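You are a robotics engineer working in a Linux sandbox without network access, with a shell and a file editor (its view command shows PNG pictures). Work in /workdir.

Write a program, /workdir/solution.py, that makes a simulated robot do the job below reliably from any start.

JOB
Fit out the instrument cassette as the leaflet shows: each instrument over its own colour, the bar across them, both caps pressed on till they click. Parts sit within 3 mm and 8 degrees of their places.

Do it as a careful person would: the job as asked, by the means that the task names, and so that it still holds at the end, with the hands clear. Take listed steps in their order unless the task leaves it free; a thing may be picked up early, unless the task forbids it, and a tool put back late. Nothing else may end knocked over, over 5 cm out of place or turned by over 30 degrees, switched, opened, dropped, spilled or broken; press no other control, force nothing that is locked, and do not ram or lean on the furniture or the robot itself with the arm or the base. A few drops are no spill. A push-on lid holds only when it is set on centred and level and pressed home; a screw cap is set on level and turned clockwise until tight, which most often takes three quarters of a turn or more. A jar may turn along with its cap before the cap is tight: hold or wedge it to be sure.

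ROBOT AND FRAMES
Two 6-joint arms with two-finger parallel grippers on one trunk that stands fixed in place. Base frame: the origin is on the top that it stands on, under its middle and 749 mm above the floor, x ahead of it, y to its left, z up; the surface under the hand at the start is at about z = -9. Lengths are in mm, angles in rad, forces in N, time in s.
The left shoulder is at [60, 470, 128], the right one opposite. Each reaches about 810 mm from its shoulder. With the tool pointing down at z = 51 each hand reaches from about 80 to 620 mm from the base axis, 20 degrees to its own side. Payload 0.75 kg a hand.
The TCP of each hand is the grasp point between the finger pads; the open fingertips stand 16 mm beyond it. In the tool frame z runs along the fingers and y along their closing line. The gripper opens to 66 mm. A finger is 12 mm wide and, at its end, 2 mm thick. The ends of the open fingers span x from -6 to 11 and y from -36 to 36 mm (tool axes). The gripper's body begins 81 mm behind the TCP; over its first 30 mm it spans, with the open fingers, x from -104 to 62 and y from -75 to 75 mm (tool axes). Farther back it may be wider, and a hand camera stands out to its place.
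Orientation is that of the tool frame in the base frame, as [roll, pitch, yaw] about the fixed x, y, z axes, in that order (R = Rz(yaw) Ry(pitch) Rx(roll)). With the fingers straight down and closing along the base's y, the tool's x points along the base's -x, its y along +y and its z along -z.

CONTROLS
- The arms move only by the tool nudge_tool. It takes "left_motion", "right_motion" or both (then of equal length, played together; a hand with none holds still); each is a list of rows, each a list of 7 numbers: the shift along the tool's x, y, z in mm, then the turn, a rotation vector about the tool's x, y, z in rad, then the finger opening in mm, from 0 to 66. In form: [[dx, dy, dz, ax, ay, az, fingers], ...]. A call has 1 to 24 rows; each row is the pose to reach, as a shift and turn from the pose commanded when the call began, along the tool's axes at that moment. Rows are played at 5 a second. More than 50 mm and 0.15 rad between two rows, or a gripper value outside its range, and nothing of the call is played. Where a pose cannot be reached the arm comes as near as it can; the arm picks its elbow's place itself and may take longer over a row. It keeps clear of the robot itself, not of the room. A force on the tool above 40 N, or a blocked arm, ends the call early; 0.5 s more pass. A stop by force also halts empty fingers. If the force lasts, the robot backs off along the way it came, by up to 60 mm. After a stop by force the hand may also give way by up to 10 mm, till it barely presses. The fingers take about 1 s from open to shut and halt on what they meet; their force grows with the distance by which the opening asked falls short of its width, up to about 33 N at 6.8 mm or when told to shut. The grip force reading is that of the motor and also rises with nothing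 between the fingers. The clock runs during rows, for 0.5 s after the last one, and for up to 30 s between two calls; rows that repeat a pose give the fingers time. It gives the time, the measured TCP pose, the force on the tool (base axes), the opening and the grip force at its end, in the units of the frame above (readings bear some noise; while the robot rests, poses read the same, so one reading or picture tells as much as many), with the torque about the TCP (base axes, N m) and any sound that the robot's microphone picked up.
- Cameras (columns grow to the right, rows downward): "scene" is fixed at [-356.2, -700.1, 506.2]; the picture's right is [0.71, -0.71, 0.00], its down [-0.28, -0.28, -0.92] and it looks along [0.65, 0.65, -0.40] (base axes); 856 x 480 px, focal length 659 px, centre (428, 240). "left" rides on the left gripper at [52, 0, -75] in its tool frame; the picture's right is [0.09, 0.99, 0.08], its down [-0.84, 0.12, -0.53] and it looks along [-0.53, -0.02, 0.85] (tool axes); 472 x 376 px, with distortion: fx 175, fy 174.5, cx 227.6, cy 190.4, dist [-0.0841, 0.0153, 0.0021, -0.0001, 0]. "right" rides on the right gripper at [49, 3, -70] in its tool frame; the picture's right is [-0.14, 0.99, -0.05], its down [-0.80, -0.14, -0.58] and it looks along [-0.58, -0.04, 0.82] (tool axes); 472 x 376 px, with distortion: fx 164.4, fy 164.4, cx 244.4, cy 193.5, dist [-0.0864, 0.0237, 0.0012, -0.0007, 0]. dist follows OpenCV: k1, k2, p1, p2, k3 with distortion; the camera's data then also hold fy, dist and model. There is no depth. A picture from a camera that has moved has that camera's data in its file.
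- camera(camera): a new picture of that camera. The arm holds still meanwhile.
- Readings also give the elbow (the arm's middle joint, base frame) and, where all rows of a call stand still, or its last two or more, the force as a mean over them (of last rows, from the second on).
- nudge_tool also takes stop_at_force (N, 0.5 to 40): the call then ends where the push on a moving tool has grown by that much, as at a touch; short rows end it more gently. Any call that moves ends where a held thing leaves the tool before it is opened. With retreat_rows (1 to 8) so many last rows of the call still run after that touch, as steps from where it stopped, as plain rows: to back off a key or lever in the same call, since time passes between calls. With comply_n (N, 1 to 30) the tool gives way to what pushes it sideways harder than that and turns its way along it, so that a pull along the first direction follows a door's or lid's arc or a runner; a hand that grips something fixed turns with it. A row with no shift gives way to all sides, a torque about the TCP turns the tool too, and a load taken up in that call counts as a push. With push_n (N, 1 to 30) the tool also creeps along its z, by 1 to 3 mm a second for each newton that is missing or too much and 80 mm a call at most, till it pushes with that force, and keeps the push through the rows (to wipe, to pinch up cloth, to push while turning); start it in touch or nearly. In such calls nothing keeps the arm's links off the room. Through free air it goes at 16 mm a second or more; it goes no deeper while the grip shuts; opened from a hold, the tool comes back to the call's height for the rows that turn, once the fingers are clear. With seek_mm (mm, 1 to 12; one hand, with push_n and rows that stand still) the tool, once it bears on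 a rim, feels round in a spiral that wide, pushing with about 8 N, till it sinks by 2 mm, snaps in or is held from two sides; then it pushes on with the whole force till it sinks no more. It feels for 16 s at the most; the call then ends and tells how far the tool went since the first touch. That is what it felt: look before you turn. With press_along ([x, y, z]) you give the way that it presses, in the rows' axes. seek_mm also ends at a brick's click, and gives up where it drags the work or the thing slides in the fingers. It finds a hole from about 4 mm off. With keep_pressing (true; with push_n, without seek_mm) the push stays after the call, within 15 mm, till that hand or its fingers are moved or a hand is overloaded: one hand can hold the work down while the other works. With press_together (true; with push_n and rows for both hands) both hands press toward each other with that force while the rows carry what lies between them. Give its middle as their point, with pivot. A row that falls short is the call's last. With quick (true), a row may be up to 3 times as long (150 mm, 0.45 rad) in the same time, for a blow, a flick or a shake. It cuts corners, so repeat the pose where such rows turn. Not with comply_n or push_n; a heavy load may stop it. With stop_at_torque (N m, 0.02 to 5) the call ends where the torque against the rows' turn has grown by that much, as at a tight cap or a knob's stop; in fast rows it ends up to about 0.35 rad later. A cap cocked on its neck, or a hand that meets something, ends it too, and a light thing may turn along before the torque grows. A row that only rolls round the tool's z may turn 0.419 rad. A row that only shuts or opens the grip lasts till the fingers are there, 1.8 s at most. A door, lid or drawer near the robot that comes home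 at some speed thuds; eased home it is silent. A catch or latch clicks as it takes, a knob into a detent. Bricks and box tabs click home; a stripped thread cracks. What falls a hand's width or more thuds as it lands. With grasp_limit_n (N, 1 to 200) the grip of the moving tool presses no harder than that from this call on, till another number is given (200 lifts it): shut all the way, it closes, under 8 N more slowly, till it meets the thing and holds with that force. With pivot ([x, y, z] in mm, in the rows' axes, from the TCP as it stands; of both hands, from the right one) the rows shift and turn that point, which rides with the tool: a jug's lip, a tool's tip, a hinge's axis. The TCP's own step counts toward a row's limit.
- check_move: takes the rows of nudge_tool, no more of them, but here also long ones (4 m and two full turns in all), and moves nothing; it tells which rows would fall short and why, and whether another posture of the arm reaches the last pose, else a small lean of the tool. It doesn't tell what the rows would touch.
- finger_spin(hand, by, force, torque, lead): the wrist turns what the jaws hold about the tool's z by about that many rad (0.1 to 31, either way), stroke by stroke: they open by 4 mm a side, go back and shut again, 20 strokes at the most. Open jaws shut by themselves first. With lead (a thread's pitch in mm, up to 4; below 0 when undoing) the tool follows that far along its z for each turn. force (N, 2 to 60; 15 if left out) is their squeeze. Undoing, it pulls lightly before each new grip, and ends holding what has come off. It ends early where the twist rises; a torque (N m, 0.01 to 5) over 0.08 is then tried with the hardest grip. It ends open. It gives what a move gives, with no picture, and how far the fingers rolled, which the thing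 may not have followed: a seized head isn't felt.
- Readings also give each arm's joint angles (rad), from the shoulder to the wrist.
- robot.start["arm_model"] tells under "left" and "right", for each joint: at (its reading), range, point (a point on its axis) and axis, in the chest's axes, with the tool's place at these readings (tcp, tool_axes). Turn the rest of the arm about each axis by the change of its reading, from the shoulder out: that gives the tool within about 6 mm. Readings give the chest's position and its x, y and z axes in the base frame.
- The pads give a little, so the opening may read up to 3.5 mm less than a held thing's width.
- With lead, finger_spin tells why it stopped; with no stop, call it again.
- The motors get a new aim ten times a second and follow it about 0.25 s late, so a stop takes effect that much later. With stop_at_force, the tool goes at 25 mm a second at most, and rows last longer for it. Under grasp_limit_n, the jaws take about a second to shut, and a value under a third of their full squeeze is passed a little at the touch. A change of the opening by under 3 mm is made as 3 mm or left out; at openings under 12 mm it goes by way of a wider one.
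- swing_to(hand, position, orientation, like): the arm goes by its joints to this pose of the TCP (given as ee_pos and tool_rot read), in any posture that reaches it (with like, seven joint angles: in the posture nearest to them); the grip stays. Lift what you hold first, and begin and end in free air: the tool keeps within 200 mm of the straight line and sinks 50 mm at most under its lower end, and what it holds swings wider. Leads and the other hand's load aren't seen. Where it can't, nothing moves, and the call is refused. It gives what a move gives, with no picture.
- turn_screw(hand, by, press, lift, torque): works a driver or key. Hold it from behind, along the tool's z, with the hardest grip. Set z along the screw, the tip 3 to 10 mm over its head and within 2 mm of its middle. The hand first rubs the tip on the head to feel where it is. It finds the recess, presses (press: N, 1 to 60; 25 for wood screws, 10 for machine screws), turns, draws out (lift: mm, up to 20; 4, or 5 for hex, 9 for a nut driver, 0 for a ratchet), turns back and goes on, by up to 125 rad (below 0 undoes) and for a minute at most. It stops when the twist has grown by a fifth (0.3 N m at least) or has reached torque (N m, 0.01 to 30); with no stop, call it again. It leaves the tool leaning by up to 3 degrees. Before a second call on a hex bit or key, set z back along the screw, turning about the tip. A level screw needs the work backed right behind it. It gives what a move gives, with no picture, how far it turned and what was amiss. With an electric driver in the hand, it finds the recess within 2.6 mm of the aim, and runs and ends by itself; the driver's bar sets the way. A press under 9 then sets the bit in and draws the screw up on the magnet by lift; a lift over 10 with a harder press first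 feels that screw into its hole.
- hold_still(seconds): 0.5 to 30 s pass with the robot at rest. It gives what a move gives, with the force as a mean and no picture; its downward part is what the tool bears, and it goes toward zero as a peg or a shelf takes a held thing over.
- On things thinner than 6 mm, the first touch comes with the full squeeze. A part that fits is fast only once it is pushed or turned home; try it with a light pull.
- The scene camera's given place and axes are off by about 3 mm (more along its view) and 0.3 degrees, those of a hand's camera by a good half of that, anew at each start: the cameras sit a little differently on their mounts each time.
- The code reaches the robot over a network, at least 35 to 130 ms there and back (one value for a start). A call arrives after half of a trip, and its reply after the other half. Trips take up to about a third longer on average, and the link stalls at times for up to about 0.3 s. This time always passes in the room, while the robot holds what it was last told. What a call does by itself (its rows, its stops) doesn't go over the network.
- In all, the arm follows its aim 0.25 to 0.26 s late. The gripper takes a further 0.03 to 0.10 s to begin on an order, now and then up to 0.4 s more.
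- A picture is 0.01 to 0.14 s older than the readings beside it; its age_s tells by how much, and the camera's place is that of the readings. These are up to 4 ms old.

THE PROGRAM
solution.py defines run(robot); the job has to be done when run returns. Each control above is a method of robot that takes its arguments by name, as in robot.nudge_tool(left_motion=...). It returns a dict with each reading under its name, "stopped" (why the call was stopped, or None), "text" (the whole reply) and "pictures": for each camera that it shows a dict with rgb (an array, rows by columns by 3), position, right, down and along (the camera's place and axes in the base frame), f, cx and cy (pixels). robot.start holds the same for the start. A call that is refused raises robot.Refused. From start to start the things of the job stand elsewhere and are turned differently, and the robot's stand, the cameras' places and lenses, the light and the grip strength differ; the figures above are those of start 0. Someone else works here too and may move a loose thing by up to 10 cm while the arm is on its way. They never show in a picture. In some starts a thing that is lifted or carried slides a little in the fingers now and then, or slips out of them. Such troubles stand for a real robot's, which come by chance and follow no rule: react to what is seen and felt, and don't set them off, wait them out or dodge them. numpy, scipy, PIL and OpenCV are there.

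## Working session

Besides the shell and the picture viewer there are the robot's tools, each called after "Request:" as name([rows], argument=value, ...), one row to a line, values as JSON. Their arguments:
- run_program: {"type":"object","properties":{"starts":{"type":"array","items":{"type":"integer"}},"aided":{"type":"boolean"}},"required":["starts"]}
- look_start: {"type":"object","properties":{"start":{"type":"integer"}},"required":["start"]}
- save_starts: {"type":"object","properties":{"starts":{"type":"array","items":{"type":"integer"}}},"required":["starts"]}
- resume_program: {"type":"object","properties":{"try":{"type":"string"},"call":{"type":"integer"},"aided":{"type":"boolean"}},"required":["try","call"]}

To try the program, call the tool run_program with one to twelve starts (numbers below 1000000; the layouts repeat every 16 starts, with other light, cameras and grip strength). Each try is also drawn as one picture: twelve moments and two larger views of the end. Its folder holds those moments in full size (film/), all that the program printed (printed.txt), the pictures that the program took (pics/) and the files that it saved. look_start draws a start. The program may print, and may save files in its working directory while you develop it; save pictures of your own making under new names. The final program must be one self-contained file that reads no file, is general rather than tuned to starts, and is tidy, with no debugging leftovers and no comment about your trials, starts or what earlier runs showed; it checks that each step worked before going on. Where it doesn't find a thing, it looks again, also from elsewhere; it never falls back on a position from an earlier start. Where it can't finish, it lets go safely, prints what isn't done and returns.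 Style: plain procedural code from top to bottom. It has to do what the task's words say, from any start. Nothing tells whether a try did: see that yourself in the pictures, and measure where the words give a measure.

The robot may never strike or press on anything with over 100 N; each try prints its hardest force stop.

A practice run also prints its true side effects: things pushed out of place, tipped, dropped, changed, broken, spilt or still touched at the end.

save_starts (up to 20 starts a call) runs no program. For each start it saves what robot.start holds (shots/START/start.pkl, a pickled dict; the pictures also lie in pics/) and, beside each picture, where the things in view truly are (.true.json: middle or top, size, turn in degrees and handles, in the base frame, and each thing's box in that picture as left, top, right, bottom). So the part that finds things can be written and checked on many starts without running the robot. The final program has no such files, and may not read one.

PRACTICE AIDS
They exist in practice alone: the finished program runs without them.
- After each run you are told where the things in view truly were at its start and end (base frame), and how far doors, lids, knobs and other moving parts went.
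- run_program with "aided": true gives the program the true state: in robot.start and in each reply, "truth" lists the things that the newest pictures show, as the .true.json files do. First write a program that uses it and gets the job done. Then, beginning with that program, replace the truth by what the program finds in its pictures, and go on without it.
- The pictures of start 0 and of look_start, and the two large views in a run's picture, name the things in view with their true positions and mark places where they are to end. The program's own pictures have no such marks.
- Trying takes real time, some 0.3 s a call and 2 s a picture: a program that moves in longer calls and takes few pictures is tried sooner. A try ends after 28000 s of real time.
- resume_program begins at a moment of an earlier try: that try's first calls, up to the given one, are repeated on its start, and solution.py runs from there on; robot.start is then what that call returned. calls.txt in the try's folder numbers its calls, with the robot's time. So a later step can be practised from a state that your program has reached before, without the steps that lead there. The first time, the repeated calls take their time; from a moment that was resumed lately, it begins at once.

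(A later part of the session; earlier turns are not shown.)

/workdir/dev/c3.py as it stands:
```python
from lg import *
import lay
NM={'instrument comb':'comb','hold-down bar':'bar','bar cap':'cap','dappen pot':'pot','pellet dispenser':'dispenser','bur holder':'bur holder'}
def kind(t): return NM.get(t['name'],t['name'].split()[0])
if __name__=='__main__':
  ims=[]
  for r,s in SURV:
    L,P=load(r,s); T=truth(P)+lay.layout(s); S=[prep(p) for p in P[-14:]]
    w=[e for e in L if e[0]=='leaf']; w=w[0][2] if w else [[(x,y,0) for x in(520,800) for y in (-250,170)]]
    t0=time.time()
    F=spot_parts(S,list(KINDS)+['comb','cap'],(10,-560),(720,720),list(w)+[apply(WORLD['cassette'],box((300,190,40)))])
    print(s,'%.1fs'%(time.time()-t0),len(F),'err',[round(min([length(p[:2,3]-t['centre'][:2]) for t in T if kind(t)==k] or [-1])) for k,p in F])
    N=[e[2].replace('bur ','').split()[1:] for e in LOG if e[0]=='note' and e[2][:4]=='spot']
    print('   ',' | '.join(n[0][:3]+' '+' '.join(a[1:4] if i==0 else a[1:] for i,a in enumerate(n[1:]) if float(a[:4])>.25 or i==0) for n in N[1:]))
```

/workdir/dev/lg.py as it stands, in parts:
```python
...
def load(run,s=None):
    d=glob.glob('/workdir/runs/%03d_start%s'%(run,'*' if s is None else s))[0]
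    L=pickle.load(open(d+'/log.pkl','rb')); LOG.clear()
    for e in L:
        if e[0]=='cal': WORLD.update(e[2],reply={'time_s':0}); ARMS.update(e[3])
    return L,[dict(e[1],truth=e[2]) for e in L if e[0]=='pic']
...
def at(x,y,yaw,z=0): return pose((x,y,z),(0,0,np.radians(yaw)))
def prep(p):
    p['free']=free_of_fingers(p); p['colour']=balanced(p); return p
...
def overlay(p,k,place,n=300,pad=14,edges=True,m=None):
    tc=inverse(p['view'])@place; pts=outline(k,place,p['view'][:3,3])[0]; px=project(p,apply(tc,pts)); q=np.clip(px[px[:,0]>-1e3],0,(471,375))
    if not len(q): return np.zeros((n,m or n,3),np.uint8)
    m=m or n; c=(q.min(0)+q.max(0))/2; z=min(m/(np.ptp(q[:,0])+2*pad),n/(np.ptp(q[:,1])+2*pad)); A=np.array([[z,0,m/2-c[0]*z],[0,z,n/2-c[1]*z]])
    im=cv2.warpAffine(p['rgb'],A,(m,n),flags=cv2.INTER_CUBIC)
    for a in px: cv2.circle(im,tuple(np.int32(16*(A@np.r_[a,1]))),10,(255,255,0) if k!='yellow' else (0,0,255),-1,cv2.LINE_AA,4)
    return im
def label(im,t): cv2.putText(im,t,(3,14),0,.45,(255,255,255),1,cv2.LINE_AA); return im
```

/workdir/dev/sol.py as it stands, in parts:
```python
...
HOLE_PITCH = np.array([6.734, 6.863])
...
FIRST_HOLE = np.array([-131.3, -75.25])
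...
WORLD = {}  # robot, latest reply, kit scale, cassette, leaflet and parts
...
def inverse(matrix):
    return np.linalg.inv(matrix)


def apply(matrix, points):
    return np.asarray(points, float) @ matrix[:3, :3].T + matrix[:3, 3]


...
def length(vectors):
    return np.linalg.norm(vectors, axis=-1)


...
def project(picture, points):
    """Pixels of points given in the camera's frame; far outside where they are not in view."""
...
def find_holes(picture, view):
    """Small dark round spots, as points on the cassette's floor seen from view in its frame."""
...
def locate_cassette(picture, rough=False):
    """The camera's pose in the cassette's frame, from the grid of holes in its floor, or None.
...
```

View /workdir/v/a.png

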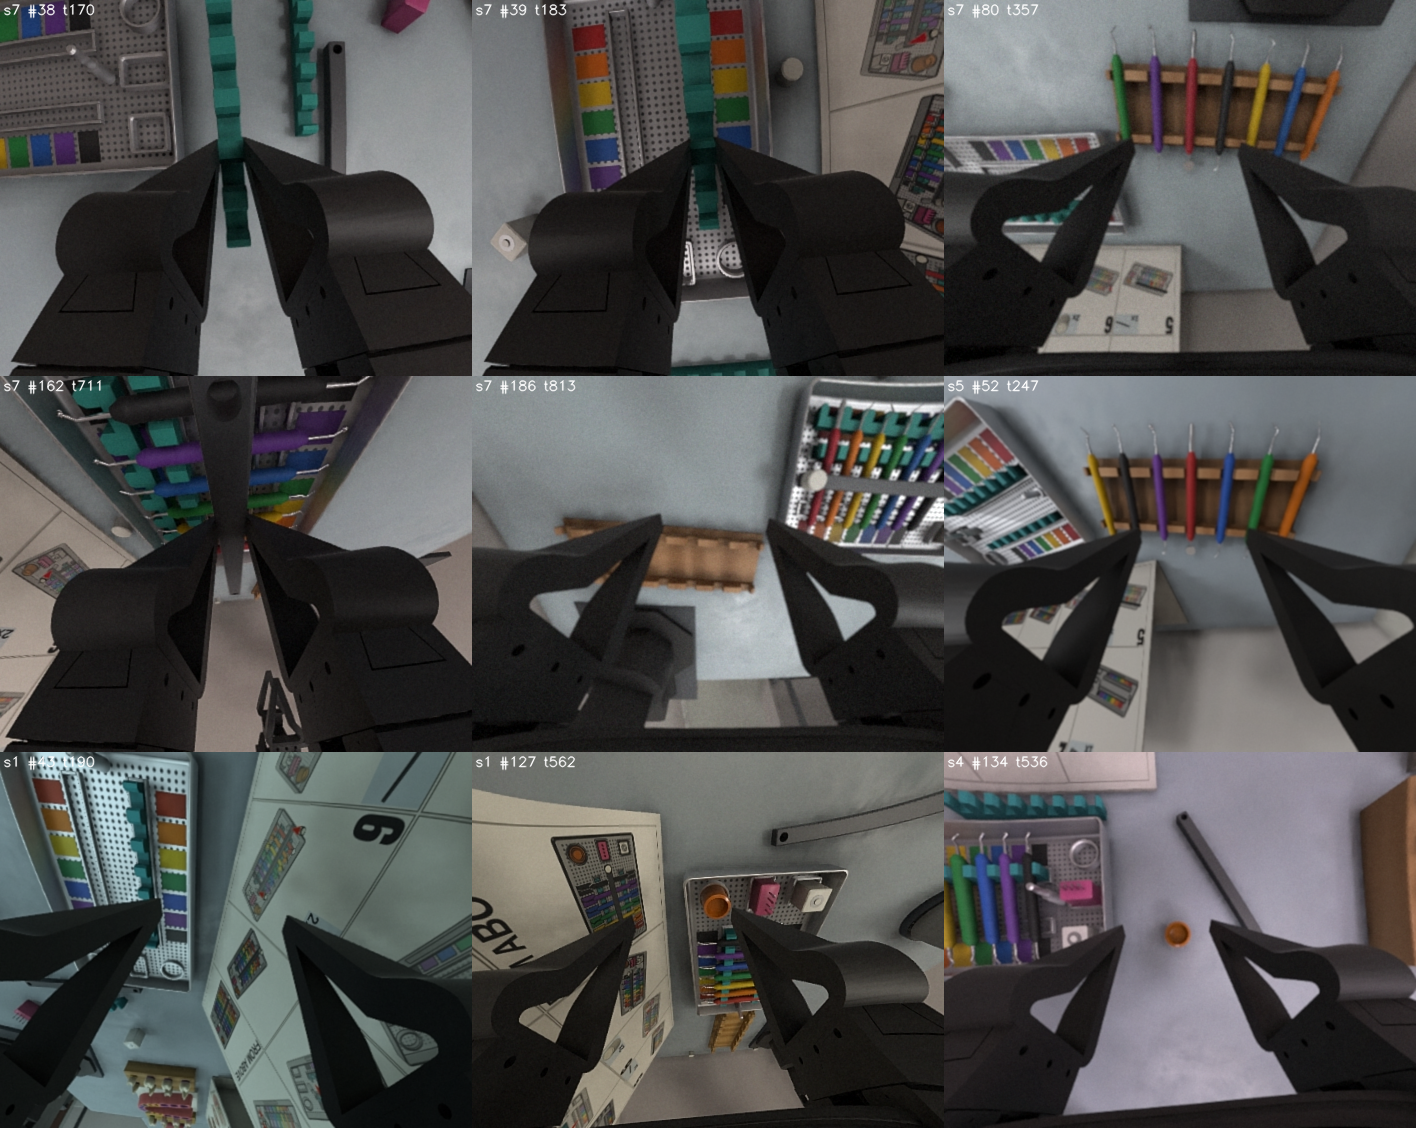

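```bash
cd /workdir/dev && grep refused ../runs/019_start1/notes.txt | tail -3; python3 - <<'E' 2>&1 | head -50
from lg import *
from c3 import kind
L,P=load(19,8)
for e in L:
    if e[0]=='move' and 166<e[4]['time_s']<175: print(e[4]['time_s'],e[4]['left_ee_pos'],e[4]['left_gripper_width'],e[4]['left_grasp_force'],e[4]['left_force'],e[4].get('heard'))
print([(p['id'],t['centre'],t['tilt']) for p in P[37:42] for t in p['truth'] if kind(t)=='comb' and t['centre'][1]>-100])
ims=[]
for p in P[22:29]:
    px=project(p,apply(inverse(p['view']),np.array([[597.,368,8]])))[0]
    if 0<px[0]<472 and 0<px[1]<300: ims.append(label(overlay(p,'cap',at(601,368,0),240,pad=30),str(p['id'])))
ims+=[cv2.resize(P[i]['rgb'],(301,240)) for i in (38,40)]
L,P=load(19,7)
print([(p['id'],t['centre'][2],t['tilt']) for p in P[37:41]+P[59:64] for t in p['truth'] if kind(t)=='comb' and t['centre'][2]>20])
cv2.imwrite('../v/a.png',np.hstack(ims)[...,::-1])
import sol
for s,i in ((1,43),(1,127),(4,134),(7,162),(7,186)):
    L,P=load(19,s); p=prep(P[i]); v=inverse(WORLD['cassette'])@p['view']; h=find_holes(p,v); ins=(abs(h)<(140,85)).all(1)
    c=(h/WORLD['scale']-FIRST_HOLE)/HOLE_PITCH; w=np.exp(2j*np.pi*c[ins]).mean(0); c-=np.angle(w)/2/np.pi
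    print(s,i,len(h),ins.sum(),(length(c-c.round())[ins]<.2).sum(),(length(c-c.round())[ins]<.1).sum(),v[:3,3],locate_cassette(p) is None,p.get('votes'))
E
```

```text
643 refused left hand would fall short: row 5, 6 (row 5: the arm would meet the robot's body; short by 59.0 mm and 0.489 rad; no cle
643 refused left hand would fall short: row 4, 5, 6 (row 4: the arm would meet the robot's body; short by 26.0 mm and 0.122 rad; no 
643 refused left hand would fall short: row 4, 5, 6 (row 4: the arm would meet the robot's body; short by 28.0 mm and 0.14 rad; no c
166.2 [186.0, 16.0, 13.6] 29.0 0.0 [1.8, -3.9, 6.4] None
167.2 [187.3, 15.5, 14.2] 29.0 0.1 [-5.6, 16.7, -0.1] None
168.8 [187.4, 15.5, 14.2] 12.3 33.6 [-4.1, 12.4, 0.8] None
171.0 [187.1, 14.6, 75.3] 12.3 33.2 [0.8, 1.3, -10.0] None
173.8 [242.1, 15.3, 76.9] 0.0 26.0 [1.2, -2.8, 1.0] None
[(37, [182.0, -7.0, 2.0], 0), (38, [184.0, -7.0, 63.0], 0), (39, [218.0, 11.0, -1.0], 90), (40, [218.0, 11.0, -1.0], 90), (41, [218.0, 11.0, -1.0], 90)]
[(38, 69.0, 0), (39, 84.0, 23), (40, 84.0, 23), (60, 68.0, 0), (61, 95.0, 33), (62, 95.0, 33), (63, 37.0, 2)]
1 43 357 260 217 202 [-98.05 138.73 221.29] True (array([-2, -2]), array([-7., -6.]), 18)
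1 127 360 175 103 86 [196.46  86.96 182.13] True (array([-2,  2]), array([8., 8.]), 18)
4 134 324 125 90 80 [215.02 -70.69 176.17] True (array([-2, -1]), array([-3.,  2.]), 15)
7 162 219 178 54 31 [ 94.35   1.74 124.38] True (array([0, 0]), array([-16.,  -9.]), 33)
7 186 420 79 31 18 [-235.91   -7.57  220.39] True (array([0, 0]), array([-17.,  -4.]), 27)
```

View /workdir/v/a.png

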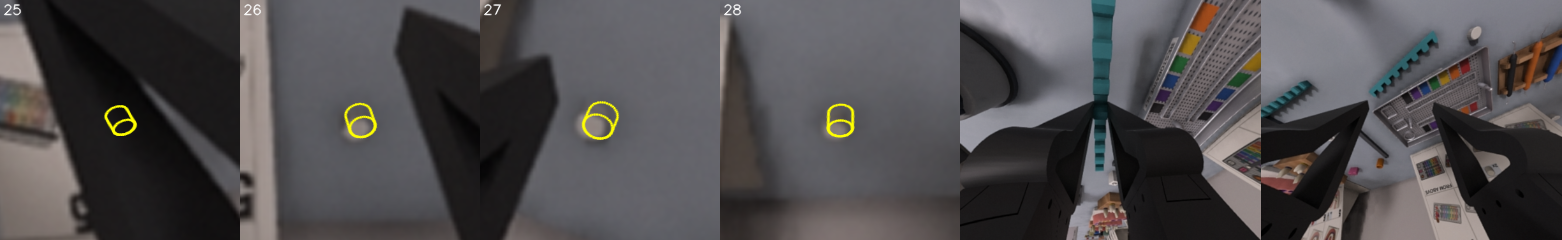

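```bash
cd /workdir && wc -l src/*.py && cat src/00_head.py src/10_geometry.py src/20_motion.py
```

```text
   95 src/00_head.py
  109 src/10_geometry.py
  126 src/20_motion.py
   79 src/30_camera.py
  195 src/40_cassette.py
  148 src/50_obstacles.py
  112 src/55_outline.py
  132 src/60_parts.py
   86 src/65_plan.py
  230 src/70_handle.py
   15 src/80_start.py
   58 src/90_run.py
 1385 total
"""Fit out the instrument cassette: combs, instruments, accessories, bar, caps.

The arms are soft and misread their joints, so each is first calibrated against the
perforated floor of the cassette. The hand cameras then survey the table. Every part is
measured close up, gripped, measured again in the fingers, lined up with its place,
lowered till it is seated, and checked after the fingers have let go.

Poses are 4 x 4 matrices in mm. The world is the base frame with z = 0 on the table.
The cassette's frame lies in the middle of its floor, with x toward the pockets.
"""
import collections
import functools
import itertools
import pickle, time, traceback  #DBG

import cv2
import numpy as np
from scipy.optimize import linear_sum_assignment
from scipy.spatial import ConvexHull, cKDTree
from scipy.spatial.transform import Rotation

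# The robot.
SIDES = {"left": 1, "right": -1}
SHOULDER = np.array([60, 470, 128.1])
UPPER_ARM = np.array([59.5, 0, 300])
FOREARM = 300
WRIST_TO_TCP = 199.8
TCP_TO_TIP = 16
JOINT_LOW = np.array([-2.9, -1.7, 0.45, -1.4, 0.25, -3.0])
JOINT_HIGH = np.array([2.9, 1.17, 2.95, 1.4, 2.15, 3.0])
JOINT_LAG = np.array([[-1.5, -36, -14, -2, -6, -3], [1.5, -1, 2, 2, 5, 3]]) / 1000  # going down, up
WIDE_OPEN, PICK_GAP, RELEASE_GAP = 66, 16, 8
PITCHES = (0, 0.17, -0.17, 0.33, -0.33, 0.47, -0.47, 0.6, -0.6, -0.75)  # about the closing line
LEANS = (0, 0.15, -0.15, 0.3, -0.3, 0.45, -0.45)  # along the closing line
# Sections of a finger: tool z, its span in x, its span in y beyond half the opening.
FINGER = np.array([(16, -4, 6, 0, 1.5), (0, -9, 10, 1, 8), (-20, -15, 14, 2, 16),
                   (-38, -22, 19, 3.5, 23), (-52, -26, 28, 4, 25), (-68, -22, 22, 4, 25)])
# The hand's rail, camera, bracket and wrist, as spans along the tool's x, y and z.
HAND_BODY = [((-30, 30), (-75, 75), (-105, -70)), ((30, 66), (-24, 24), (-110, -68)),
             ((-115, -30), (-24, 24), (-135, -88)), ((-42, 42), (-42, 42), (-240, -110))]
# Expected size of an arm's errors: joint zeros, camera shift and turn, base shift and tilt.
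ARM_ERRORS = np.array([0.05] * 6 + [1.5, 1.5, 2.5] + [0.003] * 3 + [2, 2, 2] + [0.008] * 2)

# The cassette, at a kit scale of 1.
HOLE_PITCH = np.array([6.734, 6.863])
HOLE_COUNT = np.array([40, 23])
FIRST_HOLE = np.array([-131.3, -75.25])
FLOOR_HEIGHT = 4
SLOTS = -104.8 + 26 * np.arange(7)
PATCH_ROW = 63.5
COMB_ROW = 32.9
POSTS = (-130.8, 77.2)
POCKETS = {"dispenser": (114.6, -55.8, 0), "bur holder": (114.6, 0, 0), "pot": (114.6, 55.9, 0)}
INSTRUMENT_SEAT, BAR_SEAT, CAP_SEAT = 9.5, 21, 34
RAIL_TOP, RIM_TOP, POST_TOP = 5, 8, 42.5

# The parts: length, width and height; the spans of their hue (degrees), saturation and
# brightness against the table; the mix of red, green and blue that sets them off.
Kind = collections.namedtuple("Kind", "size hues saturations values contrast")
HANDLE = (108, 11, 11)
KINDS = {
    "comb": Kind((184.7, 13.3, 20.3), (168, 196), (0.36, 1), (0.2, 1.5), (-2.4, 1, 1)),
    "red": Kind(HANDLE, (-1, 13), (0.56, 1), (0.5, 4), (1, -1.2, 0)),
    "orange": Kind(HANDLE, (20, 34), (0.74, 1), (0.7, 4), (1, 0, -1)),
    "yellow": Kind(HANDLE, (42, 58), (0.62, 1), (0.6, 4), (0, 1, -1)),
    "green": Kind(HANDLE, (112, 150), (0.38, 1), (0.35, 4), (-1.7, 1.5, 0)),
    "blue": Kind(HANDLE, (208, 236), (0.45, 1), (0.4, 4), (-1.2, 0, 1)),
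    "purple": Kind(HANDLE, (260, 296), (0.34, 1), (0.35, 4), (0, -1.5, 1.3)),
    "bur holder": Kind((35.2, 20.5, 27.8), (-27, -10), (0.4, 1), (0.4, 4), (1.3, -1.5, 0)),
    "bar": Kind((223, 15.3, 11.4), (-180, 180), (0, 0.15), (0.2, 0.69), (-1, -1, -0.5)),
    "black": Kind(HANDLE, (-180, 180), (0, 0.25), (0, 0.48), (-3, 0, 1.5)),
    "pot": Kind((28.2, 28.2, 33), (17, 33), (0.68, 1), (0.3, 4), (1, 0, -1.2)),
    "dispenser": Kind((26.5, 26.5, 31.3), (10, 65), (0.06, 0.24), (1.05, 4), (1.2, 0.6, -0.6)),
    "cap": Kind((19.4, 19.4, 15.5), (10, 65), (0.06, 0.24), (0.95, 4), (1.2, 0.6, -0.6)),
}
INSTRUMENTS = ("red", "orange", "yellow", "green", "blue", "purple", "black")
WHITE, ROUND = ("dispenser", "cap"), ("pot", "cap")
SHADES = np.array([(0.5, 2), (0.5, 0), (0.5, -2)])  # from red, green and blue to light and warmth
# The bends of the instruments' tips, the same at both ends. The red one has its mirror at +x.
BENT_TIP = (72, 78 - 4j)
TIPS = {"orange": (66, 78 - 5.5j), "yellow": (66, 72.5 - 4j, 78 + 3j), "green": (66, 72 + 2.7j, 77.5 - 2.7j)}
RACK_HEIGHT, CARRY_HEIGHT = 13.5, 62
TEETH = (-65, -39, -13, 13, 39, 65)
SHARP_EDGE = 0.2
MAP_CELL = 2.0

ARMS = {}  # by hand: command, joints, opening, lags and errors
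WORLD = {}  # robot, latest reply, kit scale, cassette, leaflet and parts
LOG = []  #DBG


def note(*items):  #DBG
    LOG.append(("note", WORLD["reply"]["time_s"], " ".join(np.array2string(np.asarray(i), precision=2, suppress_small=True, max_line_width=200) if isinstance(i, (np.ndarray, float)) else str(i) for i in items)))  #DBG


# ---------------------------------------------------------------- geometry

def pose(shift=(0, 0, 0), turn=(0, 0, 0)):
    matrix = np.eye(4)
    matrix[:3, :3] = cv2.Rodrigues(np.array(turn, float))[0]
    matrix[:3, 3] = shift
    return matrix


def inverse(matrix):
    return np.linalg.inv(matrix)


def apply(matrix, points):
    return np.asarray(points, float) @ matrix[:3, :3].T + matrix[:3, 3]


def turn_of(matrix):
    return Rotation.from_matrix(matrix[:3, :3]).as_rotvec()


def yaw_of(matrix):
    return np.arctan2(matrix[1, 0], matrix[0, 0])


def raised(matrix, height):
    return pose((0, 0, height)) @ matrix


def length(vectors):
    return np.linalg.norm(vectors, axis=-1)


def tips_of(tool):
    return apply(tool, (0, 0, TCP_TO_TIP))


def pointing_down(point, yaw=0.0, lean=(0, 0)):
    """A tool pose at point, its wrist leaning toward x and y by the given angles."""
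    return pose(point, (-lean[1], lean[0], 0)) @ pose(turn=(0, 0, yaw)) @ np.diag([-1, 1, -1, 1])


def solve(residuals, spread, rounds=3, start=None):
    """Robust least squares for unknowns that are expected to be within spread of zero."""
    spread = np.asarray(spread, float)
    unit = np.eye(len(spread))
    x = np.zeros(len(spread)) if start is None else start / spread
    for _ in range(rounds):
        misfit = residuals(x * spread)
        slopes = np.array([residuals((x + 1e-4 * e) * spread) - misfit for e in unit]) / 1e-4
        weighted = slopes / (1 + (misfit / max(2.5, 3 * np.median(abs(misfit)))) ** 2)
        x -= np.linalg.solve(weighted @ slopes.T + unit, weighted @ misfit + x)
    return x * spread


def shoulder(hand):
    return SHOULDER * (1, SIDES[hand], 1)


def forward_kinematics(hand, q):
    return (pose(shoulder(hand), (0, 0, q[0])) @ pose(turn=(0, q[1], 0))
            @ pose(UPPER_ARM, (0, q[2], 0)) @ pose((0, 0, FOREARM), (0, 0, q[3]))
            @ pose(turn=(0, q[4], 0)) @ pose((0, 0, WRIST_TO_TCP), (0, 0, q[5])))


def inverse_kinematics(hand, tool):
    """Joint angles for a tool pose; the elbow comes out straight where it is too far."""
    x, y, z = tool[:3, 3] - WRIST_TO_TCP * tool[:3, 2] - shoulder(hand)
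    upper, crook = length(UPPER_ARM), np.arctan2(UPPER_ARM[0], UPPER_ARM[2])
    cosine = (x * x + y * y + z * z - upper ** 2 - FOREARM ** 2) / (2 * upper * FOREARM)
    bend = np.arccos(np.clip(cosine, -1, 1))
    waist = np.arctan2(y, x)
    slope = (np.arctan2(np.hypot(x, y), z)
             - np.arctan2(FOREARM * np.sin(bend), upper + FOREARM * np.cos(bend)))
    wrist = pose(turn=(0, -slope - bend, 0)) @ pose(turn=(0, 0, -waist)) @ tool
    return np.array([waist, slope - crook, bend + crook, np.arctan2(wrist[1, 2], wrist[0, 2]),
                     np.arccos(np.clip(wrist[2, 2], -1, 1)), np.arctan2(wrist[2, 1], -wrist[2, 0])])


def arm_base(hand, errors, table):
    centre = shoulder(hand)
    return pose(centre + errors[12:15] - (0, 0, table), (*errors[15:], 0)) @ pose(-centre)


def tool_pose(hand, joints=None):
    """Where the tool truly is at these joint readings, by default the present ones."""
    arm = ARMS[hand]
    joints = arm["joints"] if joints is None else joints
    return (arm_base(hand, arm["errors"], WORLD["table"])
            @ forward_kinematics(hand, joints + arm["errors"][:6]))


def joints_for(hand, tool):
    """The joint readings at which the tool truly has this pose."""
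    errors = ARMS[hand]["errors"]
    base = arm_base(hand, errors, WORLD["table"])
    return inverse_kinematics(hand, inverse(base) @ tool) - errors[:6]


def reachable(hand, tool, margin=0.06):
    joints = joints_for(hand, tool)
    return np.all(joints > JOINT_LOW + margin) and np.all(joints < JOINT_HIGH - margin)


def box(size, shift=(0, 0, 0)):
    """The corners of a box that stands on the middle of its bottom."""
    return np.array(list(itertools.product((-0.5, 0.5), (-0.5, 0.5), (0, 1)))) * size + shift


# ---------------------------------------------------------------- motion

class Setback(Exception):
    """A step went wrong in a way that a fresh attempt may put right."""


def take_readings(reply, restart=False):
    """Note a reply's joint angles. After a stop, commands go on from the measured poses."""
    WORLD["reply"] = reply
    for hand, arm in ARMS.items():
        turn = Rotation.from_euler("xyz", reply[hand + "_tool_rot"]).as_rotvec()
        to_tool, mirror = inverse(pose(reply[hand + "_ee_pos"], turn)), -SIDES[hand]
        joints = np.delete(reply[hand + "_joint angles"], 2) * (mirror, 1, 1, mirror, 1, mirror)

        def misfit(x):
            miss = to_tool @ forward_kinematics(hand, joints + x)
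            return np.r_[miss[:3, 3] / 0.12, turn_of(miss) / 0.0009]

        arm["joints"] = joints + solve(misfit, [0.0007] * 6, rounds=2)
        if restart:
            arm["command"] = arm["joints"]


def rows_for(hand, commands, opening):
    """The arguments of a call that takes a hand through these joint commands."""
    origin, rows, last = inverse(forward_kinematics(hand, ARMS[hand]["command"])), [], np.zeros(3)
    for joints in commands:
        move = origin @ forward_kinematics(hand, joints)
        turn = turn_of(move)
        last = turn if length(turn - last) < np.pi else turn * (1 - 2 * np.pi / length(turn))
        rows.append(np.r_[move[:3, 3], last, opening].tolist())
    return {hand + "_motion": rows}


def holds(hand):
    """Whether the fingers are still as far apart as the part that they took up is wide."""
    load = ARMS[hand]["load"]
    return load is not None and -4.5 < WORLD["reply"][hand + "_gripper_width"] - load["width"] < 3


def drive(hand, commands, opening=None, step=45, rest=0):
    """Move through joint commands, in rows of at most step mm, then rest for some rows."""
    arm = ARMS[hand]
    arm["opening"] = arm["opening"] if opening is None else opening
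    path = [arm["command"]]
    for goal in commands:
        start = path[-1]
        trace = [forward_kinematics(hand, q) for q in np.linspace(start, goal, 7)]
        pieces = [inverse(a) @ b for a, b in zip(trace, trace[1:])]
        count = 1 + int(6 * max(max(length(p[:3, 3]) / step, length(turn_of(p)) / 0.14) for p in pieces))
        path += list(np.linspace(start, goal, count + 1)[1:])
    path = path[1:] + path[-1:] * rest
    while path:
        reply = WORLD["robot"].nudge_tool(**rows_for(hand, path[:24], arm["opening"]))
        arm["command"], path = path[:24][-1], path[24:]
        stop = reply["stopped"] or ("out of reach" in reply["text"] and "out of reach")
        take_readings(reply, restart=bool(stop))
        LOG.append(("move", hand, arm["command"], arm["joints"], {k: v for k, v in reply.items() if k != "pictures"}))  #DBG
        if reply.get("heard"): note("heard", reply["heard"])  #DBG
        if stop:
            raise Setback(f"the {hand} arm stopped: {stop}")
        if arm["load"] and not holds(hand):
            raise Setback(f"the {hand} hand lost its part")


def lags(hand, q):
    """By how much each joint trails its command when it goes down and when it goes up."""
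    return ARMS[hand]["lag"] * (1, 0.6 * (np.sin(q[1] + 0.2) + np.sin(q[1] + q[2])), 1, 1, 1, 1)


def follow(hand, poses, opening=None, step=45, free=True):
    """Move through true tool poses, leading each joint by what friction makes it lag.

    After a move through free air, what is still missing corrects those lags.
    """
    arm = ARMS[hand]
    joints, lead, commands = arm["joints"], arm["command"] - arm["joints"], []
    for tool in poses:
        if not reachable(hand, tool, margin=0):
            raise Setback(f"the {hand} arm cannot reach that far")
        goal = joints_for(hand, tool)
        moving, way = abs(goal - joints) > 0.0015, (goal > joints).astype(int)
        for q in (joints, goal) if abs(goal - joints).max() > 0.02 else (goal,):
            lead = np.where(moving, lags(hand, q)[way, range(6)], lead)
            commands.append(q + lead)
        joints = goal
    drive(hand, commands, opening, step, rest=1 + int(abs(joints - arm["joints"]).max() > 0.1))
    if free:
        arm["lag"][way, range(6)] += 0.2 * moving * np.clip(joints - arm["joints"], -0.015, 0.015)
    LOG.append(("goal", hand, joints, poses[-1], tool_pose(hand)))  #DBG


def settle(hand, tool, tolerance):
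    """Go gently to a pose, aiming off by a share of each miss; return the last miss."""
    aim = tool
    for _ in range(3):
        follow(hand, [aim], step=15, free=False)
        miss = tips_of(tool_pose(hand)) - tips_of(tool)
        if length(miss) < tolerance:
            break
        aim = pose(-0.4 * np.clip(miss, -4, 4)) @ aim
    note("settle", _ + 1, miss)  #DBG
    return miss


def relax(hand):
    """Stop pressing on anything, without moving."""
    joints = ARMS[hand]["joints"]
    drive(hand, [joints + lags(hand, joints).mean(0)], step=10)


def set_fingers(hand, opening):
    drive(hand, [], opening, rest=3)


def park(hand):
    """Take a hand that is clear of the table to its own side, and renew its command there."""
    arm = ARMS[hand]
    follow(hand, [pointing_down((320, 370 * SIDES[hand], 210))])
    aim = forward_kinematics(hand, arm["command"])
    take_readings(WORLD["robot"].swing_to(
        hand=hand, position=aim[:3, 3].tolist(), like=WORLD["reply"][hand + "_joint angles"],
        orientation=Rotation.from_matrix(aim[:3, :3]).as_euler("xyz").tolist()))
    LOG.append(("swing", hand))  #DBG
```

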